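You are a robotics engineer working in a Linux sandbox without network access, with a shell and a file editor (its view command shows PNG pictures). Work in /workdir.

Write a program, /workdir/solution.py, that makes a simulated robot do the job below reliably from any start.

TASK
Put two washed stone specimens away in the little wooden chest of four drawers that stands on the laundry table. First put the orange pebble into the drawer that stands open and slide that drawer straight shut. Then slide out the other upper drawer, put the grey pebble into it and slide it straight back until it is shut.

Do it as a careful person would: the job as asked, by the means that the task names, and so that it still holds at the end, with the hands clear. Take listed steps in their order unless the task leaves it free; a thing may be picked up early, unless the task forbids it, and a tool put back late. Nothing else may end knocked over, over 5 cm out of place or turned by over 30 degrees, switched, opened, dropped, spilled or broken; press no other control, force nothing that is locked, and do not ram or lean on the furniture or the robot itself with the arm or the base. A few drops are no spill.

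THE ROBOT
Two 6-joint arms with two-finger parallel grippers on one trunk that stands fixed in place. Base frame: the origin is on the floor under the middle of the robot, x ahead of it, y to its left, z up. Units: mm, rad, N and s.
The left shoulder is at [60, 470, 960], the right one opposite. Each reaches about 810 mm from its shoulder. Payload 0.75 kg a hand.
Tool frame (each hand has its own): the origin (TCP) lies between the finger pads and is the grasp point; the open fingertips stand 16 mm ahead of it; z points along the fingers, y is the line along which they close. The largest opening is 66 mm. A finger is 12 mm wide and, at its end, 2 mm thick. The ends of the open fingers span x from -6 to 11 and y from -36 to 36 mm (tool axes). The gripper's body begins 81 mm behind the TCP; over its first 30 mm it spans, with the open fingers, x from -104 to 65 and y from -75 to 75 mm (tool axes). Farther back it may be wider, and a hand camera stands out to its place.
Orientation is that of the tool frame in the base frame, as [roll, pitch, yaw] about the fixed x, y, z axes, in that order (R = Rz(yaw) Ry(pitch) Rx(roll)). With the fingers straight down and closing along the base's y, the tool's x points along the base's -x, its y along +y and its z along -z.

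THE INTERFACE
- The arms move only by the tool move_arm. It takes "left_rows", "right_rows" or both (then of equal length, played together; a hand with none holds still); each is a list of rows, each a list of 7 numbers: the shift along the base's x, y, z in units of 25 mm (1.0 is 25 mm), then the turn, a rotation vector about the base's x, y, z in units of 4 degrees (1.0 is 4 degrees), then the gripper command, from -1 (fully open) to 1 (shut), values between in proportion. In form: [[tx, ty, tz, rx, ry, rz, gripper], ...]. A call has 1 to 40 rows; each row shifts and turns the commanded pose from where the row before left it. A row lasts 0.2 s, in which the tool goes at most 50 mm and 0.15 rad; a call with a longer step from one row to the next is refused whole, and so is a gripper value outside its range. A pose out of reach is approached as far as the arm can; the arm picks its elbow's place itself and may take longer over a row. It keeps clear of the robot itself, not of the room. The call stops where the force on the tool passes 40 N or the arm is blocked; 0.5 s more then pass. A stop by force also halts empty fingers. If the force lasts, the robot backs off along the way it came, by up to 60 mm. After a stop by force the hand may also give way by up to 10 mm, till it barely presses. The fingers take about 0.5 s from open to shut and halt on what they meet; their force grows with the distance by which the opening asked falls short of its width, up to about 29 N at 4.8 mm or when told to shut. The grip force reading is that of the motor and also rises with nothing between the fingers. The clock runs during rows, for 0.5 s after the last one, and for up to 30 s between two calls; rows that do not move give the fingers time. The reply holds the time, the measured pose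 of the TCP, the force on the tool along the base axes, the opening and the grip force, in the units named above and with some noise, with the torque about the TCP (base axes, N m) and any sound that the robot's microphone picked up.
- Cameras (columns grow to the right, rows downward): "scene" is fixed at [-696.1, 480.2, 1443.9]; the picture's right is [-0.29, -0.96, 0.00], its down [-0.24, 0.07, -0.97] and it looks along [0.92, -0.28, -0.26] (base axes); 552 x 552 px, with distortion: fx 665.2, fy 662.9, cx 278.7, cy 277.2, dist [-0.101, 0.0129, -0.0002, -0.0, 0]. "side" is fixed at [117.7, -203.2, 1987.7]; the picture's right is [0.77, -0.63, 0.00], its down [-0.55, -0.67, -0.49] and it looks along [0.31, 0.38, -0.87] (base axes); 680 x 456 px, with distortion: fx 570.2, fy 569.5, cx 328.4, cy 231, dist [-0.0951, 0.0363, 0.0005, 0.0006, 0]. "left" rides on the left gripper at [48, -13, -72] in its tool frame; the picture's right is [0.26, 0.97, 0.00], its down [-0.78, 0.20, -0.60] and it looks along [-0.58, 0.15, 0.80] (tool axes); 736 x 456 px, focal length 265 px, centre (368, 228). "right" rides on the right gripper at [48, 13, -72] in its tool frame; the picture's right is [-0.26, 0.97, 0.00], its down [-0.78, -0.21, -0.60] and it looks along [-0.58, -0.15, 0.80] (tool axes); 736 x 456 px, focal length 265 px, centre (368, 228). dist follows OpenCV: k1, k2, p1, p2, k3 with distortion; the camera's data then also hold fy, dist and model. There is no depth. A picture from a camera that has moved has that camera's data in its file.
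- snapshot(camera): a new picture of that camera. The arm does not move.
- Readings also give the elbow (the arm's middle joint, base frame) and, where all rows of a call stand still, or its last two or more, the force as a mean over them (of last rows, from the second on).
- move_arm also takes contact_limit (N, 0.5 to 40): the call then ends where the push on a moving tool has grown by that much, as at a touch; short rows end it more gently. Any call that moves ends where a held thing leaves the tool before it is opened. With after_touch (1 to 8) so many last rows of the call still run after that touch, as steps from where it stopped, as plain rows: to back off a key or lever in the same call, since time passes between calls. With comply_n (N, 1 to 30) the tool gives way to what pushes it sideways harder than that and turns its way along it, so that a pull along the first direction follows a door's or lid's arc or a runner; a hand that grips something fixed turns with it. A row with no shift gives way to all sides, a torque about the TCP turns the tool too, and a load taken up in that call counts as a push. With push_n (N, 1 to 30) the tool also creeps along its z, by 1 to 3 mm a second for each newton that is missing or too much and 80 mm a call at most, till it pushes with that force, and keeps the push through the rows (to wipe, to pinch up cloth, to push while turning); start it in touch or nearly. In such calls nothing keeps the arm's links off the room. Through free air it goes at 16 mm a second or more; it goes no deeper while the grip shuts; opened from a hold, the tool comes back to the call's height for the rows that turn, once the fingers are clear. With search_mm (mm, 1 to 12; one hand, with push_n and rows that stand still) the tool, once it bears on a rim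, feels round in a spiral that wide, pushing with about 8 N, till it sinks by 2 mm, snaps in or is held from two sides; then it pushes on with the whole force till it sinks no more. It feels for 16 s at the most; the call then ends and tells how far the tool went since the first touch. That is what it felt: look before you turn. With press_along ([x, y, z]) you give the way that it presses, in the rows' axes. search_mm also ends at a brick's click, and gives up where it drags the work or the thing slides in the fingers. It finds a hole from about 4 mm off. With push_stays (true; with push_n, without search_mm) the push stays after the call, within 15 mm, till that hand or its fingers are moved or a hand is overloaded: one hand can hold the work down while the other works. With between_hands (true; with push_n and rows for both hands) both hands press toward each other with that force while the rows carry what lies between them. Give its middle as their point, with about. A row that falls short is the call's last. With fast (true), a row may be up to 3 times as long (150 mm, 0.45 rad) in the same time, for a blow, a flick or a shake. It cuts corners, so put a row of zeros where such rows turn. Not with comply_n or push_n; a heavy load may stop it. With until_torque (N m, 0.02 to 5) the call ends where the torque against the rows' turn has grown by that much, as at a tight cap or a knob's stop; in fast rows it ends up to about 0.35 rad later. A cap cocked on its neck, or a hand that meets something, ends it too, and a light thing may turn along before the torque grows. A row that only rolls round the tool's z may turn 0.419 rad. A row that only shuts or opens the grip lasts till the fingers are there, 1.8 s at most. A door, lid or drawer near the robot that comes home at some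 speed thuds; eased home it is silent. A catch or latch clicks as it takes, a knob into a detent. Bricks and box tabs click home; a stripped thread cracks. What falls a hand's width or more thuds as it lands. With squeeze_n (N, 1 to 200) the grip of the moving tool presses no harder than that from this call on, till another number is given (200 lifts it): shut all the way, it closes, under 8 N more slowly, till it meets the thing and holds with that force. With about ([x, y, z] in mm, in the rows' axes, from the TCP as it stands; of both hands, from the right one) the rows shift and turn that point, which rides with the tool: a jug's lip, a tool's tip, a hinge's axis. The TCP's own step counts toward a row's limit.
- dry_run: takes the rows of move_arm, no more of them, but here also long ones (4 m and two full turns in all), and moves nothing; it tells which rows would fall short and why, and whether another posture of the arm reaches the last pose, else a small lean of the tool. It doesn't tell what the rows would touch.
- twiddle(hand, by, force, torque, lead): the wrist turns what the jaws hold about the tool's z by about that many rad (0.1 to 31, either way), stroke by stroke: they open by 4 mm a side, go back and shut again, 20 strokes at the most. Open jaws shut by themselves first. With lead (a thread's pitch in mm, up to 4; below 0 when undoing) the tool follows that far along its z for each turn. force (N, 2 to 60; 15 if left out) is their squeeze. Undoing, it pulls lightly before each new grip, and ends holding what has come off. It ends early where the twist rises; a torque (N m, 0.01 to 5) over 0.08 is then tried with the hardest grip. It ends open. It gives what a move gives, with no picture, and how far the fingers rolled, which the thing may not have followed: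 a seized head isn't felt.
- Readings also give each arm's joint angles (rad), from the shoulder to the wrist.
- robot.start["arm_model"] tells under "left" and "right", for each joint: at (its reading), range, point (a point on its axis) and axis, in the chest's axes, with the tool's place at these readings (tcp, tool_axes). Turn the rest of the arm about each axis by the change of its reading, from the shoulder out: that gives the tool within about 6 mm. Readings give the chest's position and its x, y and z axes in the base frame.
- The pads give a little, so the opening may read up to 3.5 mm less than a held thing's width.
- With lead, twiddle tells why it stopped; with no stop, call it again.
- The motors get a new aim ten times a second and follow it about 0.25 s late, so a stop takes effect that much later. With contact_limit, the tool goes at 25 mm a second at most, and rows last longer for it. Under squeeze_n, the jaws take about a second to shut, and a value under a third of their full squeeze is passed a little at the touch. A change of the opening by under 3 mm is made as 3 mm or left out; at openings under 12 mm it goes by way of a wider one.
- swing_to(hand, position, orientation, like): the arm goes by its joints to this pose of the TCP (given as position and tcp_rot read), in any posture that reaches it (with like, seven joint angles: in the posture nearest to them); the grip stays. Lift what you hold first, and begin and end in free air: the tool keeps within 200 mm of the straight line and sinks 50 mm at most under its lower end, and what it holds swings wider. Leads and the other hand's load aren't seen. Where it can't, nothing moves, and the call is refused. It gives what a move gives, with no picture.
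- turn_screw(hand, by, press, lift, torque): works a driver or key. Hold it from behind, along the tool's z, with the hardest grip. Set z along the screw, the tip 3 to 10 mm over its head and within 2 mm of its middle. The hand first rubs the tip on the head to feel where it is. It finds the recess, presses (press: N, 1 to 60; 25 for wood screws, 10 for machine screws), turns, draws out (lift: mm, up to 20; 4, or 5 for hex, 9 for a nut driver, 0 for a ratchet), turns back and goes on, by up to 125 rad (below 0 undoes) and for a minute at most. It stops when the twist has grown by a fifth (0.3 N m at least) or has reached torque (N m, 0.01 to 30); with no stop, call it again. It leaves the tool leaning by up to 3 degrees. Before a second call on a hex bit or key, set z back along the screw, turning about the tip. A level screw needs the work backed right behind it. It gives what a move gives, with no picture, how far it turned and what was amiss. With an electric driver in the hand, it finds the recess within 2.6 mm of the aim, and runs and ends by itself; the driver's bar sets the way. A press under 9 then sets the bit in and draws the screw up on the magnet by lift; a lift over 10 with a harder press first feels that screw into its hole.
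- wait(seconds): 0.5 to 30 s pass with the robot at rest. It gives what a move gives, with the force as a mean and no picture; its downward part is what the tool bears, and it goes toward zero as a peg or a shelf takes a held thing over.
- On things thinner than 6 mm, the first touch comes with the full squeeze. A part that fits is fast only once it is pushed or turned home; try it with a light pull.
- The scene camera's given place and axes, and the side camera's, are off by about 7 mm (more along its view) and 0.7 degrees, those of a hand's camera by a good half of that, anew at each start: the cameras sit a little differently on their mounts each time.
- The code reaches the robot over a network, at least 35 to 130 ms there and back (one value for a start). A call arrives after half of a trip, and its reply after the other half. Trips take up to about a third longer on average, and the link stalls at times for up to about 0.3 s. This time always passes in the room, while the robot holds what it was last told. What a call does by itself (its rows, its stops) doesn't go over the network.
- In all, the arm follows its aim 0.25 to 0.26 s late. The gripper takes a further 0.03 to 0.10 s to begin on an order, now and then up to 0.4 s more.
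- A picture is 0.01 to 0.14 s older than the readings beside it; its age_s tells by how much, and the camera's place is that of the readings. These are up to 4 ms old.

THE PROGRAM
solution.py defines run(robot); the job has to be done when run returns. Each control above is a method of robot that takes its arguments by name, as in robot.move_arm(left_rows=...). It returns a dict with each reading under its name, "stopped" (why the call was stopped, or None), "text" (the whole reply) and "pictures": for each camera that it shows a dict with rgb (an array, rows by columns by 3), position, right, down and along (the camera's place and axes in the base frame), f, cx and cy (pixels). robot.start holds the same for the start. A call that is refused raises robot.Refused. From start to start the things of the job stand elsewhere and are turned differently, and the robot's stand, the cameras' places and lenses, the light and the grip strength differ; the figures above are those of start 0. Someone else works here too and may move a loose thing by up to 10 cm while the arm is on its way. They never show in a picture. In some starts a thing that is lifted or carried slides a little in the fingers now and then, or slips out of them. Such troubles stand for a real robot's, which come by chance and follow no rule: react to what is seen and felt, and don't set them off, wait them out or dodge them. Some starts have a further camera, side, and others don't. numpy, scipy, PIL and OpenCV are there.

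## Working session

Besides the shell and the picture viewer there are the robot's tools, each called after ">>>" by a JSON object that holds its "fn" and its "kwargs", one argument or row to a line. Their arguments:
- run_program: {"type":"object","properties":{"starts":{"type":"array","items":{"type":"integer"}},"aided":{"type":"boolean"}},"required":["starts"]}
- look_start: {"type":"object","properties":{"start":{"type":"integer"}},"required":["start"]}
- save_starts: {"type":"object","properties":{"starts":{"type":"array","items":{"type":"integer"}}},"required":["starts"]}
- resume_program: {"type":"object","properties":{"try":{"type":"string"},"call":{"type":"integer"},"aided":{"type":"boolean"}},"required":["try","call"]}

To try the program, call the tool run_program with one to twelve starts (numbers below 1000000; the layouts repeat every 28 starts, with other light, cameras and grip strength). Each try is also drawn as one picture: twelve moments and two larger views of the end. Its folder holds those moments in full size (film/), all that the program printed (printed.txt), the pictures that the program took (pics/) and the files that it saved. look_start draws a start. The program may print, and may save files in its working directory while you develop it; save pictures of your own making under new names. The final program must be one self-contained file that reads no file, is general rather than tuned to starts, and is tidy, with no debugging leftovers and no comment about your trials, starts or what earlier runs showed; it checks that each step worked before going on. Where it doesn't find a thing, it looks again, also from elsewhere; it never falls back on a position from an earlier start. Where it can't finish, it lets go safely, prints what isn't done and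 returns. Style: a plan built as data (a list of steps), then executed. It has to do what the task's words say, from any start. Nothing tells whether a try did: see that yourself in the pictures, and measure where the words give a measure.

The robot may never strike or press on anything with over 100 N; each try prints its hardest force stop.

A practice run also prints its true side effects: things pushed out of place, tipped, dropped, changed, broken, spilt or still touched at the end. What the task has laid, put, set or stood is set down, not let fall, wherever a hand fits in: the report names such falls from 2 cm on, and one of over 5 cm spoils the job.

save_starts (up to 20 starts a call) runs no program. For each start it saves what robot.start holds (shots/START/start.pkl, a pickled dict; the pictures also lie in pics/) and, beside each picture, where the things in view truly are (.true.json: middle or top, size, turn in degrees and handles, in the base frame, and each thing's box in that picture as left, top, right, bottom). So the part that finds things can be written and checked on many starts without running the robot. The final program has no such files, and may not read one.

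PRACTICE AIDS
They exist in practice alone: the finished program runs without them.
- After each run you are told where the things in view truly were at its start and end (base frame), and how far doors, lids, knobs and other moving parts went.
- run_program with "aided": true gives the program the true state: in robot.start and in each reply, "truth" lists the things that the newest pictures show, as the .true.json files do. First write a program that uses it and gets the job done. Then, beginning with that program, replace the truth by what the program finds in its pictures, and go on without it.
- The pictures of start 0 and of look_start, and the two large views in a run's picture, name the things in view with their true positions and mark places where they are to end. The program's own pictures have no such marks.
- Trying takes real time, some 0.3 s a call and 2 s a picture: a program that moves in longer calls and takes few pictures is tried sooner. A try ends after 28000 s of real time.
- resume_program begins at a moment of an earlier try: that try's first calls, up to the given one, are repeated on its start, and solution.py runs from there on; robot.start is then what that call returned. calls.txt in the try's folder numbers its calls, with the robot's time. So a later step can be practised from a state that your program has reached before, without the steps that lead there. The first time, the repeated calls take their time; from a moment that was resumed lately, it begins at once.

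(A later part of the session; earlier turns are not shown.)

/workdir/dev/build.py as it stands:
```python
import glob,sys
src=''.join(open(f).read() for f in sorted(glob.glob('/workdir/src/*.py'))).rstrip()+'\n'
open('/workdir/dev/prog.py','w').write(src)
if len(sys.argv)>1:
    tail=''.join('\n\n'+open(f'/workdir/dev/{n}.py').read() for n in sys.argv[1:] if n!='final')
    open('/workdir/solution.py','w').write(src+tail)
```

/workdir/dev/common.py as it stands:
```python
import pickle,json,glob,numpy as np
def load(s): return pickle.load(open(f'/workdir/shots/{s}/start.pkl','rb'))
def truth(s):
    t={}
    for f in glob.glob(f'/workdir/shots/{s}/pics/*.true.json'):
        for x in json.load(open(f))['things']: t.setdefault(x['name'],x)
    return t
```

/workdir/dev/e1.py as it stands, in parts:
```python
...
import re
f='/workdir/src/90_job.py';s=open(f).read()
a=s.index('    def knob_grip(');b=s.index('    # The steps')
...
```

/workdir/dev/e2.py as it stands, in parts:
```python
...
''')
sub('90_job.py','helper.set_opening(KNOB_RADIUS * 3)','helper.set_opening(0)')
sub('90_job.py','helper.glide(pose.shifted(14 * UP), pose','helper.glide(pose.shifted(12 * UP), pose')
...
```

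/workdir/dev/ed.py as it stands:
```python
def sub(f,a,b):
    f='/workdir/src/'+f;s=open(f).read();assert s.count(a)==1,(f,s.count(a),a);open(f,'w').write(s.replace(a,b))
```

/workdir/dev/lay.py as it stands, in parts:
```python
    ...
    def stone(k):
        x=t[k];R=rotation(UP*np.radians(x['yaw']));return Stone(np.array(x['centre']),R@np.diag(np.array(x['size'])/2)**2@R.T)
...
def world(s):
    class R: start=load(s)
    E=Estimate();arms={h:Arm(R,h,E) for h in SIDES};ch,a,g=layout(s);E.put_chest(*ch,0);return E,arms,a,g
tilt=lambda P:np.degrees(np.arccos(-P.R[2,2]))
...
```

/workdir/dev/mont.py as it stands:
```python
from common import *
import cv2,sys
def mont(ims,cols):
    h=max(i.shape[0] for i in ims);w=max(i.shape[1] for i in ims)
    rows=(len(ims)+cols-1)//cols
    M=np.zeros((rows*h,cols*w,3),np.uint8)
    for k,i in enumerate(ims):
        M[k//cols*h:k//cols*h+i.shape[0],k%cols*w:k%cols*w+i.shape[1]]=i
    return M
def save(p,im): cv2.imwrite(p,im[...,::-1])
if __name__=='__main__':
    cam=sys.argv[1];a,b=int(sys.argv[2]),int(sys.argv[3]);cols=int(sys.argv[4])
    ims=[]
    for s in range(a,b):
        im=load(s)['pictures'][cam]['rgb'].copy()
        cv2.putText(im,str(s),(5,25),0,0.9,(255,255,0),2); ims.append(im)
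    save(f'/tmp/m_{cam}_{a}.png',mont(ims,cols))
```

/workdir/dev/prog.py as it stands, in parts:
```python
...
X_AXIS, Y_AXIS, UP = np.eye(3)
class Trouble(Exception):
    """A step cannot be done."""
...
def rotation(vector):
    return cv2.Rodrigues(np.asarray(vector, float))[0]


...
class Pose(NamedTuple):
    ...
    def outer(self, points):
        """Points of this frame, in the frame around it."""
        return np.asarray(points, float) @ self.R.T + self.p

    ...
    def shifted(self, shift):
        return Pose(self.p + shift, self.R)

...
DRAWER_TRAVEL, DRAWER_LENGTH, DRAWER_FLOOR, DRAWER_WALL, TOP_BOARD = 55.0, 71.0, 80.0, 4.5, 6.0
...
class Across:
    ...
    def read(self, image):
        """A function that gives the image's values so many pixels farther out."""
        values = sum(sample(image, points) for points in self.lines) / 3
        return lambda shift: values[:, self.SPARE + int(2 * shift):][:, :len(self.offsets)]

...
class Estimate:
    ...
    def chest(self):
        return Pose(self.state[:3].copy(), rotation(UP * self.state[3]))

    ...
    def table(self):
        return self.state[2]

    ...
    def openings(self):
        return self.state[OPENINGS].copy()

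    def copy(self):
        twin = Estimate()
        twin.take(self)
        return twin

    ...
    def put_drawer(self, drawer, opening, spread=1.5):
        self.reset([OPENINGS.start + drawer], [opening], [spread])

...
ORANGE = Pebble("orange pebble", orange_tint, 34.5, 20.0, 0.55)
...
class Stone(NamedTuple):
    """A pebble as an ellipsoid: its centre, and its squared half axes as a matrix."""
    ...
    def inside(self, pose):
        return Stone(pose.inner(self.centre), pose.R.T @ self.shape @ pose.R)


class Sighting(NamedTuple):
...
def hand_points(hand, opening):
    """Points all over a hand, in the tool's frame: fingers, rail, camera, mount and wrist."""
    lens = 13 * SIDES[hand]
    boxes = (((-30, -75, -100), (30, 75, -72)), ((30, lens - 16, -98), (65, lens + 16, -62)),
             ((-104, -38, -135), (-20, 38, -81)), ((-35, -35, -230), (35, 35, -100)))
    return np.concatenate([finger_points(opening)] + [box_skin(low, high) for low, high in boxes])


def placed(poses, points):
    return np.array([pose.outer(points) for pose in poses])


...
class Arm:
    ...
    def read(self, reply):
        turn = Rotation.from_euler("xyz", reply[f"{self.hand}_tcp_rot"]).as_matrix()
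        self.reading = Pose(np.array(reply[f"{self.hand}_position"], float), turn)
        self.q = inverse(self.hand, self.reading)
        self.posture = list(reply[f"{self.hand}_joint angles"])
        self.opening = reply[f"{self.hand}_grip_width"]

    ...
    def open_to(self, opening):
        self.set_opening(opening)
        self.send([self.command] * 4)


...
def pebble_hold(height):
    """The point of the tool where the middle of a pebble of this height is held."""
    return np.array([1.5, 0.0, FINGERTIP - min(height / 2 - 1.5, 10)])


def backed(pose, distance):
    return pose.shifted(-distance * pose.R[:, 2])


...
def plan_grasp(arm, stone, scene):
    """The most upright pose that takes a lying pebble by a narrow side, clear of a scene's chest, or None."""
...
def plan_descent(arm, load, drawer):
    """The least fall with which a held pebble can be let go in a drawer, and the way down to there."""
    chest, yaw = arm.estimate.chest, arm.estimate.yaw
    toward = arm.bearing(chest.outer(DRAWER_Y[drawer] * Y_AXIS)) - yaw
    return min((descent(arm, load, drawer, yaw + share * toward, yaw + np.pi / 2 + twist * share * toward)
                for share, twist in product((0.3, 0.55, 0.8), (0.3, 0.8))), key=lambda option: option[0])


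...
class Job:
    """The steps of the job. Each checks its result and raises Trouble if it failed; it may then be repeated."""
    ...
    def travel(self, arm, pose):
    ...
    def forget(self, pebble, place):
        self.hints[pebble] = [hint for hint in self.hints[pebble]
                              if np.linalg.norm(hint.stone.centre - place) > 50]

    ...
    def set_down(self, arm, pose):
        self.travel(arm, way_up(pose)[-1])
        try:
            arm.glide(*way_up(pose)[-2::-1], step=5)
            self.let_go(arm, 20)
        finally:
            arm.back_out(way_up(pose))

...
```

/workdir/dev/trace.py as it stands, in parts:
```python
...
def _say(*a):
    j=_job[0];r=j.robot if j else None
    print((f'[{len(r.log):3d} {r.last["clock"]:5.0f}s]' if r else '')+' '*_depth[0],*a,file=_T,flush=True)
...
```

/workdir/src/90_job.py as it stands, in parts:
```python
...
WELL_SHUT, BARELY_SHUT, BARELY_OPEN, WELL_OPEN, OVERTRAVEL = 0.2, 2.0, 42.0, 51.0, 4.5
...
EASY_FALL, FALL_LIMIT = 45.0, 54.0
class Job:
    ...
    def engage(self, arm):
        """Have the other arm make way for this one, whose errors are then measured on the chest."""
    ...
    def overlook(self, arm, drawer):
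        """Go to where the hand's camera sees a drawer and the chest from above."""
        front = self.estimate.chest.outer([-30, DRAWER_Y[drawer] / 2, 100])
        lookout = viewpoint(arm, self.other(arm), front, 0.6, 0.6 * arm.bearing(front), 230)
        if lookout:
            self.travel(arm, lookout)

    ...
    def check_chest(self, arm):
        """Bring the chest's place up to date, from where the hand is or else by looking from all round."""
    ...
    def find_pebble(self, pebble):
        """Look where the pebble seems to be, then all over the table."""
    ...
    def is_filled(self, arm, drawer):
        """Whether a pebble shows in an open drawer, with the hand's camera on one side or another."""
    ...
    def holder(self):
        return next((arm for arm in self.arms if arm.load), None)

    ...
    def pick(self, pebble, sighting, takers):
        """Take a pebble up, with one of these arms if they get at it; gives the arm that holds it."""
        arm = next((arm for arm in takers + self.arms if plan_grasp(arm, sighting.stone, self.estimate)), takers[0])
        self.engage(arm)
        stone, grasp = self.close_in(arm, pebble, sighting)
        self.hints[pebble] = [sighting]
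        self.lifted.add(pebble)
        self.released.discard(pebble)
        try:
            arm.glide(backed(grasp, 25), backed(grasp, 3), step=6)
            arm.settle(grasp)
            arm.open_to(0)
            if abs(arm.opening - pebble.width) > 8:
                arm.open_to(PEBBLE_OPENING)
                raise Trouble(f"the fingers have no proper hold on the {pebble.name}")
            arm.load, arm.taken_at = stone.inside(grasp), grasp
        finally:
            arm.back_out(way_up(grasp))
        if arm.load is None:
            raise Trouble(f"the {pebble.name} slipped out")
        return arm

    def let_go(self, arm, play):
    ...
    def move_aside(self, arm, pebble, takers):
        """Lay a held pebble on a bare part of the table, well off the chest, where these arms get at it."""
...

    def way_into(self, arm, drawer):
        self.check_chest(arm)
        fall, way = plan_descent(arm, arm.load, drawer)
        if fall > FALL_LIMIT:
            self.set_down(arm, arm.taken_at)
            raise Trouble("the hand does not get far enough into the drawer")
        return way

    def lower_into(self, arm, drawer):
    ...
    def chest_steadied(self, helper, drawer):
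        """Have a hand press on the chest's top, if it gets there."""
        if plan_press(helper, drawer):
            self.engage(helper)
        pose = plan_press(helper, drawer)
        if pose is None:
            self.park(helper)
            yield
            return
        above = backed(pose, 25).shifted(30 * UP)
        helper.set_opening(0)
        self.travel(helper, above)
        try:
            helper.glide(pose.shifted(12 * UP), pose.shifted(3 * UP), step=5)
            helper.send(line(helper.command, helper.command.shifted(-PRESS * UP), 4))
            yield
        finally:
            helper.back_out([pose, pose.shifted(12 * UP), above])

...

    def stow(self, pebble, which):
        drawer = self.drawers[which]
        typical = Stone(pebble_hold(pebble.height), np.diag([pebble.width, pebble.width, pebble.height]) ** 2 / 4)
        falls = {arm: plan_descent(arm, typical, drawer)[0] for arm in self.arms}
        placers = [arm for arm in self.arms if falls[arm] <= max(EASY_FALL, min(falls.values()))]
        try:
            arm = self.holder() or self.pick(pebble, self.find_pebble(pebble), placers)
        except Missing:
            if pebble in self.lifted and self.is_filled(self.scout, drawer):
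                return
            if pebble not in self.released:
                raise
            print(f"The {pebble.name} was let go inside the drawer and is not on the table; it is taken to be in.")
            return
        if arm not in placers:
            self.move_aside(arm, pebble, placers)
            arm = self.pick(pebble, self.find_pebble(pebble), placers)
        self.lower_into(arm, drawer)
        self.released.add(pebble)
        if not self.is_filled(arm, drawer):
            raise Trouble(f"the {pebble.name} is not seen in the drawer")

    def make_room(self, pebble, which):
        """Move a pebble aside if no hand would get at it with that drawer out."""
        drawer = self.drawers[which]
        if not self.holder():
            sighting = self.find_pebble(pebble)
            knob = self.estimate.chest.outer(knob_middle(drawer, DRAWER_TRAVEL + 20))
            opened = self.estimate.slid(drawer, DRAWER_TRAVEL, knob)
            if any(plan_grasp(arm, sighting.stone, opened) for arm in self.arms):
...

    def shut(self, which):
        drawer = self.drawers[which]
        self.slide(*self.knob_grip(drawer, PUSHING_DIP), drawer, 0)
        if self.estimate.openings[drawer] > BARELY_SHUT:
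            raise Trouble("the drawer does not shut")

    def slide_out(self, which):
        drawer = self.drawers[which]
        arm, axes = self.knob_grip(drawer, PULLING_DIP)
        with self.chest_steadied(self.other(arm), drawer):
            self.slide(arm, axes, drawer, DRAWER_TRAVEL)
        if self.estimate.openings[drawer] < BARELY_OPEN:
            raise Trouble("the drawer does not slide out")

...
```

```bash
cd /workdir; grep -h -B5 -E "! stow.*(lost its|left the tool)" runs/011_start77/trace.txt runs/010_start4/trace.txt | cut -c1-200; grep -h "STOP" runs/01*/printed.txt | cut -c1-120
```

```text
[ 31    56s]   - spot  view orange pebble 0.1 => stone[364.9   6.  911.2][20. 31. 36.]s0.93 
[ 37    64s]   - open_to right 0 => None lag [-1.4 -1.6 -2.7 -0.6  0.2 -0.2] w 29.6 F [6.1, 10.6, -3.6] q2 0.87
[ 38    67s]  < pick  orange pebble stone[364.6  11.3 910.4][20.  31.3 35.9]s0.95 (right) => right chest [619.9  16.9 901.2] yaw -0.0 o [-0.4 54.9]
[ 38    67s]  > lower_into  right 1
[ 39    70s]  ! lower_into  right 1 Trouble('the right arm stopped: stopped in row 8 (right hand): the held thing left the tool; the commanded pose is now the measured one')
[ 39    70s] ! stow  orange pebble open Trouble('the right arm stopped: stopped in row 8 (right hand): the held thing left the tool; the commanded pose is now the measured one')
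--
[ 15    23s]   - spot  view orange pebble => stone[306.4 -59.4 910. ][20.  31.3 37.9] 
[ 19    29s]   - open_to left 0 => None lag [ 1.1  0.9 -2.8  0.1  0.1  0.1] w 30.1 F [-0.4, 2.5, -1.1] q2 0.78
[ 20    32s]  < pick  left orange pebble stone[303.6 -61.  910. ][20.  30.6 36. ] => None chest [571.6 166.6 900. ] yaw 0.0 o [-0.4 54.6]
[ 20    32s]  > lower_into  left 1
[ 21    35s]  ! lower_into  left 1 Trouble('the left arm stopped: stopped in row 14 (left hand): the held thing left the tool; the commanded pose is now the measured one')
[ 21    35s] ! stow  orange pebble open Trouble('the left arm stopped: stopped in row 14 (left hand): the held thing left the tool; the commanded pose is now the measured one')
  STOP call 21 stopped in row 14 (left hand): the held thing left the tool; the commanded pose is now the measured one
  STOP call 4 stopped in row 5 (left hand): the force on the tool passed its limit at 42 N (the readings are from after 
  STOP call 39 stopped in row 8 (right hand): the held thing left the tool; the commanded pose is now the measured one
  STOP call 87 stopped in row 1 (right hand): the force on the tool passed its limit at 40 N (the readings are from afte
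  STOP call 105 stopped in row 11 (right hand): the held thing left the tool; the commanded pose is now the measured one
  STOP call 126 stopped in row 3 (right hand): the force on the tool passed its limit at 40 N (the readings are from aft
  STOP call 128 stopped in row 5 (right hand): the force on the tool passed its limit at 40 N (the readings are from aft
  STOP call 94 stopped in row 5 (left hand): the held thing left the tool; the commanded pose is now the measured one
  STOP call 104 stopped in row 7 (left hand): the held thing left the tool; the commanded pose is now the measured one
  STOP call 120 stopped in row 5 (left hand): the held thing left the tool; the commanded pose is now the measured one
  STOP call 160 stopped in row 5 (left hand): the held thing left the tool; the commanded pose is now the measured one
  STOP call 26 stopped in row 7 (left hand): the held thing left the tool; the commanded pose is now the measured one
  STOP call 82 stopped in row 4 (left hand): the held thing left the tool; the commanded pose is now the measured one
  STOP call 113 stopped in row 5 (left hand): the held thing left the tool; the commanded pose is now the measured one
  STOP call 143 stopped in row 5 (left hand): the held thing left the tool; the commanded pose is now the measured one
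  STOP call 22 stopped in row 11 (left hand): the held thing left the tool; the commanded pose is now the measured one
  STOP call 185 stopped in row 7 (left hand): the held thing left the tool; the commanded pose is now the measured one
  STOP call 22 stopped in row 8 (left hand): the held thing left the tool; the commanded pose is now the measured one
```

```bash
cd /workdir; grep "STOP" runs/01[345]*/printed.txt | cut -c1-100; cd dev; cat > t32.py <<'E'
from dv import *
for a in sys.argv[1:]:
    run,c=a.split(':');c=int(c);st,L=pickle.load(open(f'../runs/{run}/log.pkl','rb'))
    print(run)
    for i in range(c-3,c+1):
        n,k,r=L[i]
        h='left' if 'left_rows' in k or k.get('hand')=='left' else 'right'
        if n!='snapshot': print('  ',i+1,n,len(k.get(h+'_rows',[])),r['clock'],r[h+'_position'],r[h+'_grip_width'],r[h+'_gripper_force'],[l for l in r['text'].split('\n') if 'sound' in l or 'thud' in l])
E
python3 t32.py 010_start4:21 011_start77:39 013_start18:22 015_start86:22 014_start20:22
```

```text
runs/013_start15/printed.txt:  STOP call 94 stopped in row 5 (left hand): the held thing left the to
runs/013_start15/printed.txt:  STOP call 104 stopped in row 7 (left hand): the held thing left the t
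runs/013_start15/printed.txt:  STOP call 120 stopped in row 5 (left hand): the held thing left the t
runs/013_start15/printed.txt:  STOP call 160 stopped in row 5 (left hand): the held thing left the t
runs/013_start18/printed.txt:  STOP call 26 stopped in row 7 (left hand): the held thing left the to
runs/013_start20/printed.txt:  STOP call 82 stopped in row 4 (left hand): the held thing left the to
runs/013_start20/printed.txt:  STOP call 113 stopped in row 5 (left hand): the held thing left the t
runs/013_start20/printed.txt:  STOP call 143 stopped in row 5 (left hand): the held thing left the t
runs/014_start20/printed.txt:  STOP call 22 stopped in row 11 (left hand): the held thing left the t
runs/014_start20/printed.txt:  STOP call 185 stopped in row 7 (left hand): the held thing left the t
runs/015_start86/printed.txt:  STOP call 22 stopped in row 8 (left hand): the held thing left the to
010_start4
   19 move_arm 4 28.7 [306.7, -57.3, 920.2] 30.1 32.8 []
   20 move_arm 11 31.5 [310.3, -47.2, 991.2] 30.1 32.5 []
   21 move_arm 22 35.3 [425.4, 80.8, 1089.5] 0.0 24.5 ['heard: thud']
   22 swing_to 0 36.0 [425.1, 81.0, 1089.7] 0.0 25.7 []
011_start77
   37 move_arm 4 64.2 [366.6, 4.1, 924.6] 29.6 27.6 []
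   38 move_arm 11 67.0 [361.0, -0.7, 993.5] 29.6 28.2 []
   39 move_arm 11 69.8 [486.5, -47.6, 1098.2] 0.0 21.5 ['heard: thud']
   40 swing_to 0 70.5 [485.8, -48.1, 1098.1] 0.0 21.6 []
013_start18
   20 move_arm 9 40.4 [458.8, -37.2, 917.9] 58.0 0.0 []
   21 move_arm 3 41.7 [459.4, -37.8, 917.9] 57.9 0.1 []
   22 move_arm 3 42.9 [459.7, -38.9, 917.9] 57.9 0.0 []
   23 move_arm 3 44.2 [460.0, -39.4, 917.7] 57.8 0.1 []
015_start86
   20 move_arm 3 32.1 [431.2, 91.4, 916.7] 57.9 0.0 []
   21 move_arm 4 33.6 [431.6, 91.6, 916.6] 30.1 32.5 []
   22 move_arm 12 36.3 [430.4, 97.2, 961.8] 0.0 25.7 []
   23 move_arm 5 37.8 [429.6, 99.8, 996.8] 0.0 24.4 []
014_start20
   20 move_arm 3 31.7 [327.1, -154.0, 914.0] 58.3 0.8 []
   21 move_arm 4 33.3 [323.7, -155.6, 913.9] 29.3 32.8 []
   22 move_arm 11 36.5 [336.1, -111.1, 958.7] 0.0 23.3 []
   23 move_arm 3 37.7 [337.0, -112.8, 976.6] 0.0 23.5 []
```

```bash
cd /workdir/dev; cat > /tmp/e.py <<'E'
import sys;sys.path.insert(0,'/workdir/dev')
from ed import sub
s=open('/workdir/src/90_job.py').read()
a=s.index('    def stow(self');b=s.index('    def shut(self')
s=s[:a]+'''    def stow(self, pebble, which):
        drawer = self.drawers[which]
        if self.estimate.openings[drawer] < BARELY_OPEN:
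            self.make_room(pebble, which)
            self.slide_out(which)
        try:
            arm = self.fetch(pebble, which)
        except Missing:
            if pebble in self.lifted and self.is_filled(self.scout, drawer):
                return
            if pebble not in self.released:
                raise
            print(f"The {pebble.name} was let go in the drawer; it shows neither there nor on the table.")
            return
        self.lower_into(arm, drawer)
        self.released.add(pebble)
        if not self.is_filled(arm, drawer):
            raise Trouble(f"the {pebble.name} is not seen in the drawer")

    def make_room(self, pebble, which):
        """Move a pebble aside if no hand would get at it with that drawer out."""
        if not self.holder():
            sighting = self.find_pebble(pebble)
            if self.within_grasp(sighting, self.drawers[which], DRAWER_TRAVEL + 15):
                return
            self.pick(pebble, sighting, self.arms)
        self.move_aside(self.holder(), pebble, [self.holder()])

'''+s[b:]
open('/workdir/src/90_job.py','w').write(s)
sub('90_job.py','''    def way_into(self''','''    def within_grasp(self, sighting, drawer, opening):
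        """Whether a hand would get at a pebble with a drawer open by so much."""
        scene = self.estimate.copy()
        scene.put_drawer(drawer, opening)
        return any(plan_grasp(arm, sighting.stone, scene) for arm in self.arms)

    def fetch(self, pebble, which):
        """Get a pebble into a hand that reaches well down into its drawer; gives that arm."""
        drawer = self.drawers[which]
        typical = Stone(pebble_hold(pebble.height), np.diag([pebble.width, pebble.width, pebble.height]) ** 2 / 4)
        falls = {arm: plan_descent(arm, typical, drawer)[0] for arm in self.arms}
        placers = [arm for arm in self.arms if falls[arm] <= max(EASY_FALL, min(falls.values()))]
        if not self.holder():
            sighting = self.find_pebble(pebble)
            opening = self.estimate.openings[drawer]
            if not self.within_grasp(sighting, drawer, opening) and self.within_grasp(sighting, drawer, 0):
                self.shut(which)
                raise Trouble(f"the {pebble.name} lies under the drawer, which has to be out of the way first")
            self.pick(pebble, sighting, placers)
        if self.holder() not in placers:
            self.move_aside(self.holder(), pebble, placers)
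            self.pick(pebble, self.find_pebble(pebble), placers)
        return self.holder()

    def way_into(self''')
sub('90_job.py','''        """Take a pebble up, with one of these arms if they get at it; gives the arm that holds it."""''','''        """Take a pebble up, with one of these arms if they get at it."""''')
sub('90_job.py','''            raise Trouble(f"the {pebble.name} slipped out")
        return arm
''','''            raise Trouble(f"the {pebble.name} slipped out")
''')
sub('90_job.py','''            self.engage(helper)
        pose = plan_press''','''            self.engage(helper)
            self.overlook(helper, 1 - drawer)
            self.check_chest(helper)
        pose = plan_press''')
E
python3 /tmp/e.py; python3 build.py trace log; cat lay.py
```

```text
from dv import *
def layout(s):
    t=truth(s);sp=t['spray bottle']['centre'] if 'spray bottle' in t else [x for k,x in t.items() if k.startswith('spray')][-1]['centre']
    ch=np.array([sp[0]+263-42.5,min(x['centre'][1] for k,x in t.items() if k.startswith('spray'))+560])
    def stone(k):
        x=t[k];R=rotation(UP*np.radians(x['yaw']));return Stone(np.array(x['centre']),R@np.diag(np.array(x['size'])/2)**2@R.T)
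    return ch,stone('agate pebble'),stone('granite pebble')
def world(s):
    class R: start=load(s)
    E=Estimate();arms={h:Arm(R,h,E) for h in SIDES};ch,a,g=layout(s);E.put_chest(*ch,0);return E,arms,a,g
tilt=lambda P:np.degrees(np.arccos(-P.R[2,2]))
def f(s):
    E,arms,a,g=world(s);out=f'{s:2d} {E.chest.p[:2].round()}'
    for st,dr in((a,1),(g,0)):
        E.put_drawer(dr,55);E.put_drawer(1-dr,0);out+=f' | {st.centre[:2]}'
        for h,A in list(arms.items())[:1+dr]:
            P=plan_grasp(A,st,E);L=st.inside(P) if P else Stone(pebble_hold(20),np.diag([18.5,16,10])**2)
            out+=f' {h[0]}:'+(f'g{tilt(P):2.0f}' if P else 'g--')+f' f{plan_descent(A,L,dr)[0]:2.0f}'
    out+=' drag'+''.join('+' if plan_grasp(arms['left'],g,E.slid(0,55,E.chest.outer(knob_middle(0,55+d)))) else '-' for d in(20,40))
    return out+' knob '+' '.join(str(None if (k:=plan_knob(arms['left'],d,.15)) is None else round(np.degrees(np.arctan2(k[1,2],k[0,2])))) for d in(0,1))
if __name__=='__main__':
  from multiprocessing import Pool
  with Pool(2) as p:
    for l in p.map(f,(1,4,5,7,9,11,12,13,15,18,19,20,21,24)): print(l)
```

```bash
cd /workdir/dev; cat > t33.py <<'E'
from lay import *
def st_of(x):
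    R=rotation(UP*np.radians(x['yaw']));return Stone(np.array(x['centre']),R@np.diag(np.array(x['size'])/2)**2@R.T)
def dense(s):
    d=np.random.RandomState(0).randn(600,3);d/=np.linalg.norm(d,axis=1)[:,None];return s.centre+d@np.linalg.cholesky(s.shape).T
def f(s):
    E,arms,a,g=world(s);t=truth(s);out=f'{s:2d} {E.chest.p[:2].round()}'
    others=[st_of(x) for k,x in t.items() if 'centre' in x and 'size' in x and abs(x['centre'][2]-912)<15 and 'pebble' not in k]
    out+=' '+','.join(k[:6] for k,x in t.items() if 'centre' in x and 'size' in x and abs(x['centre'][2]-912)<15 and 'pebble' not in k)
    for st,dr in((a,1),(g,0)):
        E.put_drawer(dr,55);E.put_drawer(1-dr,0);out+=f' | {st.centre[:2]}'
        obs=others+([g] if dr else [])
        for h,A in list(arms.items())[:1+dr]:
            P=plan_grasp(A,st,E);L=st.inside(P) if P else Stone(pebble_hold(20),np.diag([18.5,16,10])**2)
            c=999
            if P and obs:
                W=placed([backed(P,d) for d in range(0,81,8)],hand_points(h,58)).reshape(-1,3)
                c=cKDTree(W).query(np.concatenate([dense(o) for o in obs]))[0].min()
            out+=f' {h[0]}:'+(f'g{tilt(P):2.0f}' if P else 'g--')+f' f{plan_descent(A,L,dr)[0]:2.0f} c{c:3.0f}'
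    return out
if __name__=='__main__':
  from multiprocessing import Pool
  with Pool(2) as p:
    for l in p.map(f,range(28)): print(l)
E
export OMP_NUM_THREADS=1 OPENBLAS_NUM_THREADS=1; time python3 t33.py
```

```text
 0 [570. 120.]  | [370. 155.] l:g 0 f28 c 89 r:g40 f53 c129 | [395. 313.] l:g 0 f19 c999
 1 [570.  70.]  | [369.  18.] l:g 5 f37 c 99 r:g15 f42 c124 | [358. 186.] l:g 0 f22 c999
 2 [570. 120.] mussel | [428.  90.] l:g10 f29 c133 r:g35 f51 c 86 | [282. 307.] l:g 0 f19 c320
 3 [570. 120.] mussel | [387.   4.] l:g10 f32 c 65 r:g10 f48 c 52 | [362. 232.] l:g 0 f19 c230
 4 [570. 170.] mussel | [304. -62.] l:g10 f23 c138 r:g 0 finf c129 | [336. 302.] l:g 0 f15 c371
 5 [570.  70.] mussel | [ 271. -139.] l:g25 f41 c 68 r:g 0 f40 c 66 | [325. 302.] l:g 0 f22 c346
 6 [570. 170.]  | [276.  73.] l:g 0 f22 c194 r:g10 finf c188 | [439. 293.] l:g 0 f17 c999
 7 [570. 120.] mussel | [510. -97.] l:g50 f33 c 23 r:g10 f48 c 34 | [401. 330.] l:g 0 f19 c416
 8 [570.  70.] mussel | [441. -20.] l:g25 f40 c 30 r:g15 f42 c 52 | [356.  67.] l:g 0 f22 c190
 9 [620. 120.]  | [395.  56.] l:g 0 f36 c 99 r:g20 finf c131 | [436. 220.] l:g 0 f24 c999
10 [570. 120.]  | [366. -41.] l:g15 f33 c396 r:g 0 f46 c395 | [423. 448.] l:g 0 f19 c999
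11 [570.  70.]  | [326.  27.] l:g 0 f36 c313 r:g10 f45 c307 | [531. 367.] l:g 0 f22 c999
12 [570. 120.]  | [448.  46.] l:g35 f32 c171 r:g30 f51 c248 | [421. 336.] l:g 0 f19 c999
13 [620. 220.] mussel | [ 361. -184.] l:g50 f24 c127 r:g 0 finf c100 | [541. 250.] l:g45 f18 c336
14 [570.  70.] mussel | [ 289. -184.] l:g40 f41 c 97 r:g 0 f40 c 87 | [443. 167.] l:g 0 f22 c240
15 [570.  70.] mussel | [ 475. -195.] l:g-- f36 c999 r:g 0 f40 c 45 | [336. -23.] l:g10 f23 c233
16 [570. 170.]  | [270. -66.] l:g20 f23 c173 r:g 0 finf c167 | [342. 200.] l:g 0 f15 c999
17 [570.  70.]  | [403. -55.] l:g20 f39 c166 r:g 5 f41 c179 | [315. 186.] l:g 0 f22 c999
18 [570. 170.] mussel | [457. -50.] l:g30 f24 c155 r:g10 finf c117 | [484. 213.] l:g40 f14 c360
19 [620. 120.] mussel | [ 463. -144.] l:g50 f41 c 47 r:g 0 finf c 28 | [431. 149.] l:g 0 f24 c266
20 [570.  70.] mussel | [ 327. -164.] l:g50 f41 c 34 r:g 0 f40 c 49 | [488. 226.] l:g 5 f22 c304
21 [620.  20.]  | [365.   9.] l:g 5 f47 c 79 r:g10 f41 c 96 | [450. 123.] l:g 0 f35 c999
22 [570. 120.]  | [397.  -7.] l:g10 f32 c 95 r:g10 f48 c115 | [454. 157.] l:g 5 f19 c999
23 [570.  70.] mussel | [340. -31.] l:g10 f39 c113 r:g 0 f40 c 86 | [313. 263.] l:g 0 f22 c319
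24 [570. 170.]  | [506. 114.] l:g50 f22 c135 r:g-- finf c999 | [316. 309.] l:g 0 f15 c999
25 [570.  70.]  | [416.  35.] l:g10 f35 c236 r:g25 f44 c251 | [498. 339.] l:g 0 f22 c999
26 [570.  70.]  | [368. -41.] l:g25 f40 c111 r:g 0 f40 c126 | [369. 173.] l:g 0 f22 c999
27 [570.  70.] mussel | [272. -86.] l:g15 f39 c 88 r:g 0 f40 c 74 | [272. 237.] l:g 0 f22 c321
real	0m22.362s
user	0m37.163s
sys	0m0.401s
```

```bash
cd /workdir/dev; python3 - <<'E'
from common import load
sc={17:'pebble',22:'chest',12:'under',16:'dropin',23:'dropout',25:'chest'}
keys={round(load(n)['left_position'][0]+load(n)['right_position'][1]):s for n,s in sc.items()}
print(keys)
open('x6.py','w').write('_KEYS=%r\n'%keys+'''
_once=set()
def _sc(j):
    k=j.robot.start['left_position'][0]+j.robot.start['right_position'][1]
    return _KEYS[min(_KEYS,key=lambda x:abs(x-k))]
def _first(*k):
    if k in _once: return False
    _once.add(k);_say('SCENARIO',*k);return True
_fp=Job.find_pebble
def _find(j,p):
    s=_fp(j,p)
    if _sc(j)=='pebble' and j.estimate.openings[j.drawers['open' if p is ORANGE else 'other']]>40 and _first('shift',p.name):
        j.forget(p,s.stone.centre)
        s=s._replace(stone=s.stone._replace(centre=s.stone.centre+([-40,80,0] if p is ORANGE else [10,-14,0])))
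    return s
Job.find_pebble=_find
_li=Job.lower_into
def _lower(j,arm,d):
    if _sc(j)=='chest' and _first('lower',d): j.estimate.state[[0,1,3]]+=[-40,70,.1] if d else [-15,-12,0]
    if _sc(j) in('dropin','dropout') and _first('drop',d):
        j.overlook(arm,d)
        if _sc(j)=='dropin': j.travel(arm,j.way_into(arm,d)[0])
        arm.open_to(50);arm.load=None;raise Trouble('test drop')
    return _li(j,arm,d)
Job.lower_into=_lower
_sh,_so,_mr=Job.shut,Job.slide_out,Job.make_room
def _shut(j,w):
    if _sc(j)=='chest' and w=='open' and _first('shut'): j.estimate.state[[0,1,3]]+=[-30,-50,0]
    return _sh(j,w)
def _slide(j,w):
    if _sc(j)=='chest' and _first('slide'): j.estimate.state[[0,1,3]]+=[-20,60,-.1]
    return _so(j,w)
def _room(j,p,w):
    if _sc(j)=='under' and _first('under'):
        j.pick(p,j.find_pebble(p),j.arms[:1]);arm=j.arms[0]
        place=j.estimate.chest.outer([-36,54,14]);P=plan_grasp(arm,Stone(place,np.diag([18,18,14.])**2),j.estimate)
        j.hints[p]=[Sighting(Stone(place,np.diag([18,18,14.])**2),1.,True)]
        return j.set_down(arm,P.shifted(2*UP))
    return _mr(j,p,w)
PLAN=[(n,{_sh:_shut,_so:_slide,_mr:_room}.get(f,f),a) for n,f,a in PLAN]
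''')
E
python3 build.py trace x6 log; rm -rf src_016; cp -r ../src src_016
```

```text
{-170: 'under', -195: 'chest', -206: 'dropin', -171: 'chest'}
```

>>> {"fn": "run_program", "kwargs": {
  "starts": [17,22,12,16,23,25],
  "aided": true
}}

```text
start 17: the program ran to its end; ended at 635 s after 303 calls; force stops 0; side effects: none; picture: runs/016_start17/film.png
truly, at the start (base frame, mm): agate pebble middle [403.0, -55.0, 910.0], turned -35.0 degrees; upper right drawer of the little chest top [553.0, 16.0, 980.0], turned -90.0 degrees; little chest upper right drawer middle [552.0, 16.0, 1001.0], slid to 55.0 (shut 0.0, open 55.0); little chest upper left drawer middle [607.0, 123.0, 1001.0], slid to 0.0 (shut 0.0, open 55.0); granite pebble middle [315.0, 186.0, 915.0], turned 81.0 degrees; spray bottle trigger middle [350.0, -453.0, 1125.0], turned to -0.0 degrees (shut 0.0, open 20.0); spray bottle middle [350.0, -490.0, 1035.0], turned -90.0 degrees; fuse box cover middle [330.0, 584.0, 1357.0], turned to -0.0 degrees (shut 0.0, open 100.0); iron heat dial middle [650.0, -365.0, 979.0], turned to 0.0 degrees (shut 0.0, open 270.0); iron middle [650.0, -350.0, 976.0], turned -90.0 degrees
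truly, at the end (base frame, mm): agate pebble middle [619.0, 2.0, 990.0], turned -10.0 degrees; upper right drawer of the little chest top [610.0, 12.0, 980.0], turned -90.0 degrees; little chest upper right drawer middle [609.0, 12.0, 1001.0], slid to 0.1 (shut 0.0, open 55.0); little chest upper left drawer middle [610.0, 119.0, 1001.0], slid to -0.0 (shut 0.0, open 55.0); granite pebble middle [622.0, 113.0, 994.0], turned 166.0 degrees; spray bottle trigger middle [350.0, -453.0, 1125.0], turned to -0.0 degrees (shut 0.0, open 20.0); fuse box cover middle [330.0, 584.0, 1357.0], turned to -0.0 degrees (shut 0.0, open 100.0); spray bottle middle [350.0, -490.0, 1035.0], turned -90.0 degrees
truly, parts that move: little chest upper right drawer slides from 0 (shut) to 55 (open) mm: 55 at the start, -0 to 55 on the way, 0.1 at the end; little chest upper left drawer slides from 0 (shut) to 55 (open) mm: 0 at the start, 0 to 55 on the way, -0 at the end; spray bottle trigger turns from 0 (shut) to 20 (open) degrees: -0 at the start, -0 to -0 on the way, -0 at the end; fuse box cover turns from 0 (shut) to 100 (open) degrees: -0 at the start, -0 to -0 on the way, -0 at the end; iron heat dial turns from 0 (shut) to 270 (open) degrees: 0 at the start, 0 to 0 on the way, 0 at the end; little chest lower left drawer slides from 0 (shut) to 55 (open) mm: 0 at the start, 0 to 0 on the way, 0 at the end; little chest lower right drawer slides from 0 (shut) to 55 (open) mm: 0 at the start, 0 to 0 on the way, 0 at the end; buttons drawer slides from 0 (shut) to 122 (open) mm: 0 at the start, 0 to 0 on the way, 0 at the end
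put the grey pebble into it: the grey pebble lies under the drawer, which has to be out of the way first
put the grey pebble into it: the grey pebble is no longer seen where it lay
Done: both pebbles are in their drawers, and the drawers are shut.
real 2480 s

start 22: the program ran to its end; ended at 443 s after 207 calls; force stops 0; side effects: none; picture: runs/016_start22/film.png
truly, at the start (base frame, mm): agate pebble middle [397.0, -7.0, 910.0], turned -155.0 degrees; upper right drawer of the little chest top [553.0, 66.0, 980.0], turned -90.0 degrees; little chest upper right drawer middle [552.0, 66.0, 1001.0], slid to 55.0 (shut 0.0, open 55.0); little chest upper left drawer middle [607.0, 173.0, 1001.0], slid to 0.0 (shut 0.0, open 55.0); granite pebble middle [454.0, 157.0, 915.0], turned 73.0 degrees; spray bottle trigger middle [350.0, -403.0, 1125.0], turned to -0.0 degrees (shut 0.0, open 20.0); spray bottle middle [350.0, -440.0, 1035.0], turned -90.0 degrees; iron heat dial middle [650.0, -315.0, 979.0], turned to 0.0 degrees (shut 0.0, open 270.0); fuse box cover middle [330.0, 634.0, 1357.0], turned to -0.0 degrees (shut 0.0, open 100.0); little chest middle [613.0, 120.0, 975.0], turned -90.0 degrees; iron middle [650.0, -300.0, 976.0], turned -90.0 degrees; little chest lower left drawer middle [607.0, 173.0, 933.0], slid to 0.0 (shut 0.0, open 55.0)
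truly, at the end (base frame, mm): agate pebble middle [620.0, 51.0, 990.0], turned -96.0 degrees; upper right drawer of the little chest top [610.0, 62.0, 980.0], turned -91.0 degrees; little chest upper right drawer middle [610.0, 62.0, 1001.0], slid to 0.0 (shut 0.0, open 55.0); little chest upper left drawer middle [611.0, 169.0, 1001.0], slid to 0.0 (shut 0.0, open 55.0); spray bottle trigger middle [350.0, -403.0, 1125.0], turned to -0.0 degrees (shut 0.0, open 20.0); spray bottle middle [350.0, -440.0, 1035.0], turned -90.0 degrees; fuse box cover middle [330.0, 634.0, 1357.0], turned to -0.0 degrees (shut 0.0, open 100.0); fuse box sockets breaker middle [258.0, 655.0, 1379.0], turned to 28.0 degrees (shut -28.0, open 28.0); fuse box lights breaker middle [240.0, 655.0, 1379.0], turned to 28.0 degrees (shut -28.0, open 28.0); fuse box main breaker middle [214.0, 650.0, 1381.0], turned to 28.0 degrees (shut -28.0, open 28.0); fuse box oven breaker middle [420.0, 655.0, 1379.0], turned to 28.0 degrees (shut -28.0, open 28.0)
truly, parts that move: little chest upper right drawer slides from 0 (shut) to 55 (open) mm: 55 at the start, -0 to 55 on the way, 0 at the end; little chest upper left drawer slides from 0 (shut) to 55 (open) mm: 0 at the start, 0 to 54.7 on the way, 0 at the end; spray bottle trigger turns from 0 (shut) to 20 (open) degrees: -0 at the start, -0 to -0 on the way, -0 at the end; iron heat dial turns from 0 (shut) to 270 (open) degrees: 0 at the start, 0 to 0 on the way, 0 at the end; fuse box cover turns from 0 (shut) to 100 (open) degrees: -0 at the start, -0 to -0 on the way, -0 at the end; little chest lower left drawer slides from 0 (shut) to 55 (open) mm: 0 at the start, 0 to 0 on the way, 0 at the end; little chest lower right drawer slides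 from 0 (shut) to 55 (open) mm: 0 at the start, 0 to 0 on the way, 0 at the end; fuse box oven breaker turns from -28 (shut) to 28 (open) degrees: 28 at the start, 28 to 28 on the way, 28 at the end
put the orange pebble into the open drawer: the chest is not where it was
slide that drawer shut: the chest is not where it was
put the grey pebble into it: the chest is not where it was
Done: both pebbles are in their drawers, and the drawers are shut.
real 1707 s

start 12: the program ran to its end; ended at 388 s after 185 calls; force stops 0; side effects: none; picture: runs/016_start12/film.png
truly, at the start (base frame, mm): agate pebble middle [448.0, 46.0, 910.0], turned -64.0 degrees; upper right drawer of the little chest top [553.0, 66.0, 980.0], turned -90.0 degrees; little chest upper right drawer middle [552.0, 66.0, 1001.0], slid to 55.0 (shut 0.0, open 55.0); little chest upper left drawer middle [607.0, 173.0, 1001.0], slid to 0.0 (shut 0.0, open 55.0); granite pebble middle [421.0, 336.0, 915.0], turned -52.0 degrees; upper left drawer of the little chest top [608.0, 173.0, 980.0], turned -90.0 degrees; spray bottle trigger middle [350.0, -403.0, 1125.0], turned to -0.0 degrees (shut 0.0, open 20.0); spray bottle middle [350.0, -440.0, 1035.0], turned -90.0 degrees; iron heat dial middle [650.0, -315.0, 979.0], turned to 0.0 degrees (shut 0.0, open 270.0); iron middle [650.0, -300.0, 976.0], turned -90.0 degrees
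truly, at the end (base frame, mm): upper right drawer of the little chest top [609.0, 63.0, 980.0], turned -90.0 degrees; little chest upper right drawer middle [609.0, 63.0, 1001.0], slid to 0.1 (shut 0.0, open 55.0); little chest upper left drawer middle [608.0, 170.0, 1001.0], slid to 0.4 (shut 0.0, open 55.0); granite pebble middle [613.0, 166.0, 994.0], turned -26.0 degrees; spray bottle trigger middle [350.0, -403.0, 1125.0], turned to -0.0 degrees (shut 0.0, open 20.0); spray bottle middle [350.0, -440.0, 1035.0], turned -90.0 degrees
truly, parts that move: little chest upper right drawer slides from 0 (shut) to 55 (open) mm: 55 at the start, -0 to 55 on the way, 0.1 at the end; little chest upper left drawer slides from 0 (shut) to 55 (open) mm: 0 at the start, 0 to 55 on the way, 0.4 at the end; spray bottle trigger turns from 0 (shut) to 20 (open) degrees: -0 at the start, -0 to -0 on the way, -0 at the end; iron heat dial turns from 0 (shut) to 270 (open) degrees: 0 at the start, 0 to 0 on the way, 0 at the end; little chest lower left drawer slides from 0 (shut) to 55 (open) mm: 0 at the start, 0 to 0 on the way, 0 at the end; little chest lower right drawer slides from 0 (shut) to 55 (open) mm: 0 at the start, 0 to 0 on the way, 0 at the end; fuse box cover turns from 0 (shut) to 100 (open) degrees: -0 at the start, -0 to -0 on the way, -0 at the end; buttons drawer slides from 0 (shut) to 122 (open) mm: 0 at the start, 0 to 0 on the way, 0 at the end
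see that the grey pebble is out of the other drawer's way: the grey pebble is no longer seen where it lay
Done: both pebbles are in their drawers, and the drawers are shut.
real 1528 s

start 16: the program ran to its end; ended at 420 s after 196 calls; force stops 0; side effects: none; picture: runs/016_start16/film.png
truly, at the start (base frame, mm): agate pebble middle [270.0, -66.0, 910.0], turned -124.0 degrees; upper right drawer of the little chest top [553.0, 116.0, 980.0], turned -90.0 degrees; little chest upper right drawer middle [552.0, 116.0, 1001.0], slid to 55.0 (shut 0.0, open 55.0); little chest upper left drawer middle [607.0, 223.0, 1001.0], slid to 0.0 (shut 0.0, open 55.0); granite pebble middle [342.0, 200.0, 915.0], turned 160.0 degrees; spray bottle trigger middle [350.0, -353.0, 1125.0], turned to -0.0 degrees (shut 0.0, open 20.0); spray bottle middle [350.0, -390.0, 1035.0], turned -90.0 degrees; little chest middle [613.0, 170.0, 975.0], turned -90.0 degrees; iron heat dial middle [650.0, -265.0, 979.0], turned to 0.0 degrees (shut 0.0, open 270.0)
truly, at the end (base frame, mm): upper right drawer of the little chest top [611.0, 113.0, 980.0], turned -90.0 degrees; little chest upper right drawer middle [611.0, 113.0, 1001.0], slid to 0.0 (shut 0.0, open 55.0); little chest upper left drawer middle [611.0, 220.0, 1001.0], slid to 0.0 (shut 0.0, open 55.0); granite pebble middle [630.0, 209.0, 993.0], turned -44.0 degrees; spray bottle trigger middle [350.0, -353.0, 1125.0], turned to -0.0 degrees (shut 0.0, open 20.0); spray bottle middle [350.0, -390.0, 1035.0], turned -90.0 degrees; fuse box cover middle [330.0, 684.0, 1357.0], turned to -0.0 degrees (shut 0.0, open 100.0); fuse box main breaker middle [214.0, 700.0, 1381.0],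 turned to 28.0 degrees (shut -28.0, open 28.0)
truly, parts that move: little chest upper right drawer slides from 0 (shut) to 55 (open) mm: 55 at the start, -0 to 55 on the way, 0 at the end; little chest upper left drawer slides from 0 (shut) to 55 (open) mm: 0 at the start, 0 to 52.9 on the way, 0 at the end; spray bottle trigger turns from 0 (shut) to 20 (open) degrees: -0 at the start, -0 to -0 on the way, -0 at the end; iron heat dial turns from 0 (shut) to 270 (open) degrees: 0 at the start, 0 to 0 on the way, 0 at the end; little chest lower left drawer slides from 0 (shut) to 55 (open) mm: 0 at the start, 0 to 0 on the way, 0 at the end; little chest lower right drawer slides from 0 (shut) to 55 (open) mm: 0 at the start, 0 to 0 on the way, 0 at the end; fuse box cover turns from 0 (shut) to 100 (open) degrees: -0 at the start, -0 to -0 on the way, -0 at the end; fuse box main breaker turns from -28 (shut) to 28 (open) degrees: 28 at the start, 28 to 28 on the way, 28 at the end
put the orange pebble into the open drawer: test drop
put the grey pebble into it: test drop
Done: both pebbles are in their drawers, and the drawers are shut.
real 1622 s

start 23: the program ran to its end; ended at 508 s after 260 calls; force stops 0; side effects: none; picture: runs/016_start23/film.png
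truly, at the start (base frame, mm): agate pebble middle [340.0, -31.0, 910.0], turned -161.0 degrees; upper right drawer of the little chest top [553.0, 16.0, 980.0], turned -90.0 degrees; little chest upper right drawer middle [552.0, 16.0, 1001.0], slid to 55.0 (shut 0.0, open 55.0); little chest upper left drawer middle [607.0, 123.0, 1001.0], slid to 0.0 (shut 0.0, open 55.0); granite pebble middle [313.0, 263.0, 915.0], turned 78.0 degrees; upper left drawer of the little chest top [608.0, 123.0, 980.0], turned -90.0 degrees; spray bottle trigger middle [350.0, -453.0, 1125.0], turned to -0.0 degrees (shut 0.0, open 20.0); spray bottle middle [350.0, -490.0, 1035.0], turned -90.0 degrees; fuse box cover middle [330.0, 584.0, 1357.0], turned to -0.0 degrees (shut 0.0, open 100.0); fuse box oven breaker middle [420.0, 605.0, 1379.0], turned to 28.0 degrees (shut -28.0, open 28.0); mussel shell middle [425.0, -178.0, 910.0], turned -90.0 degrees; iron heat dial middle [650.0, -365.0, 979.0], turned to 0.0 degrees (shut 0.0, open 270.0); laundry table left drawer middle [416.0, 282.0, 798.0], slid to 0.0 (shut 0.0, open 270.0); iron middle [650.0, -350.0, 976.0], turned -90.0 degrees
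truly, at the end (base frame, mm): upper right drawer of the little chest top [624.0, 7.0, 980.0], turned -85.0 degrees; little chest upper right drawer middle [623.0, 7.0, 1001.0], slid to 0.0 (shut 0.0, open 55.0); little chest upper left drawer middle [614.0, 113.0, 1001.0], slid to 0.1 (shut 0.0, open 55.0); granite pebble middle [629.0, 110.0, 994.0], turned -177.0 degrees; upper left drawer of the little chest top [615.0, 113.0, 980.0], turned -85.0 degrees; spray bottle trigger middle [350.0, -453.0, 1125.0], turned to -0.0 degrees (shut 0.0, open 20.0); fuse box cover middle [330.0, 584.0, 1357.0], turned to -0.0 degrees (shut 0.0, open 100.0); spray bottle middle [350.0, -490.0, 1035.0], turned -90.0 degrees; fuse box oven breaker middle [420.0, 605.0, 1379.0], turned to 28.0 degrees (shut -28.0, open 28.0); mussel shell middle [425.0, -178.0, 910.0], turned -90.0 degrees
truly, parts that move: little chest upper right drawer slides from 0 (shut) to 55 (open) mm: 55 at the start, -0 to 55 on the way, 0 at the end; little chest upper left drawer slides from 0 (shut) to 55 (open) mm: 0 at the start, 0 to 53.1 on the way, 0.1 at the end; spray bottle trigger turns from 0 (shut) to 20 (open) degrees: -0 at the start, -0 to -0 on the way, -0 at the end; fuse box cover turns from 0 (shut) to 100 (open) degrees: -0 at the start, -0 to -0 on the way, -0 at the end; fuse box oven breaker turns from -28 (shut) to 28 (open) degrees: 28 at the start, 28 to 28 on the way, 28 at the end; iron heat dial turns from 0 (shut) to 270 (open) degrees: 0 at the start, 0 to 0 on the way, 0 at the end; laundry table left drawer slides from 0 (shut) to 270 (open) mm: 0 at the start, 0 to 0 on the way, 0 at the end; little chest lower left drawer slides from 0 (shut) to 55 (open) mm: 0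 at the start, 0 to 0 on the way, 0 at the end
put the orange pebble into the open drawer: the chest is not where it was
slide that drawer shut: the chest is not where it was
put the grey pebble into it: the chest is not where it was
Done: both pebbles are in their drawers, and the drawers are shut.
real 2009 s

start 25: the program ran to its end; ended at 464 s after 233 calls; force stops 0; side effects: none; picture: runs/016_start25/film.png
truly, at the start (base frame, mm): agate pebble middle [416.0, 35.0, 910.0], turned -179.0 degrees; upper right drawer of the little chest top [553.0, 16.0, 980.0], turned -90.0 degrees; little chest upper right drawer middle [552.0, 16.0, 1001.0], slid to 55.0 (shut 0.0, open 55.0); little chest upper left drawer middle [607.0, 123.0, 1001.0], slid to 0.0 (shut 0.0, open 55.0); granite pebble middle [498.0, 339.0, 915.0], turned 158.0 degrees; upper left drawer of the little chest top [608.0, 123.0, 980.0], turned -90.0 degrees; spray bottle trigger middle [350.0, -453.0, 1125.0], turned to -0.0 degrees (shut 0.0, open 20.0); spray bottle middle [350.0, -490.0, 1035.0], turned -90.0 degrees; fuse box cover middle [330.0, 584.0, 1357.0], turned to -0.0 degrees (shut 0.0, open 100.0); fuse box main breaker middle [214.0, 600.0, 1381.0], turned to 28.0 degrees (shut -28.0, open 28.0); iron heat dial middle [650.0, -365.0, 979.0], turned to 0.0 degrees (shut 0.0, open 270.0); iron middle [650.0, -350.0, 976.0], turned -90.0 degrees
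truly, at the end (base frame, mm): agate pebble middle [628.0, -7.0, 990.0], turned -94.0 degrees; upper right drawer of the little chest top [615.0, 12.0, 980.0], turned -91.0 degrees; little chest upper right drawer middle [615.0, 12.0, 1001.0], slid to 0.1 (shut 0.0, open 55.0); little chest upper left drawer middle [617.0, 119.0, 1001.0], slid to 0.0 (shut 0.0, open 55.0); granite pebble middle [636.0, 117.0, 994.0], turned 145.0 degrees; spray bottle trigger middle [350.0, -453.0, 1125.0], turned to -0.0 degrees (shut 0.0, open 20.0); fuse box cover middle [330.0, 584.0, 1357.0], turned to -0.0 degrees (shut 0.0, open 100.0); spray bottle middle [350.0, -490.0, 1035.0], turned -90.0 degrees
truly, parts that move: little chest upper right drawer slides from 0 (shut) to 55 (open) mm: 55 at the start, 0.1 to 55 on the way, 0.1 at the end; little chest upper left drawer slides from 0 (shut) to 55 (open) mm: 0 at the start, 0 to 55 on the way, 0 at the end; spray bottle trigger turns from 0 (shut) to 20 (open) degrees: -0 at the start, -0 to -0 on the way, -0 at the end; fuse box cover turns from 0 (shut) to 100 (open) degrees: -0 at the start, -0 to -0 on the way, -0 at the end; fuse box main breaker turns from -28 (shut) to 28 (open) degrees: 28 at the start, 28 to 28 on the way, 28 at the end; iron heat dial turns from 0 (shut) to 270 (open) degrees: 0 at the start, 0 to 0 on the way, 0 at the end; little chest lower left drawer slides from 0 (shut) to 55 (open) mm: 0 at the start, 0 to 0 on the way, 0 at the end; little chest lower right drawer slides from 0 (shut) to 55 (open) mm: 0 at the start, 0 to 0 on the way, 0 at the end
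put the orange pebble into the open drawer: the chest is not where it was
slide that drawer shut: the chest is not where it was
put the grey pebble into it: the chest is not where it was
Done: both pebbles are in their drawers, and the drawers are shut.
real 1869 s
```

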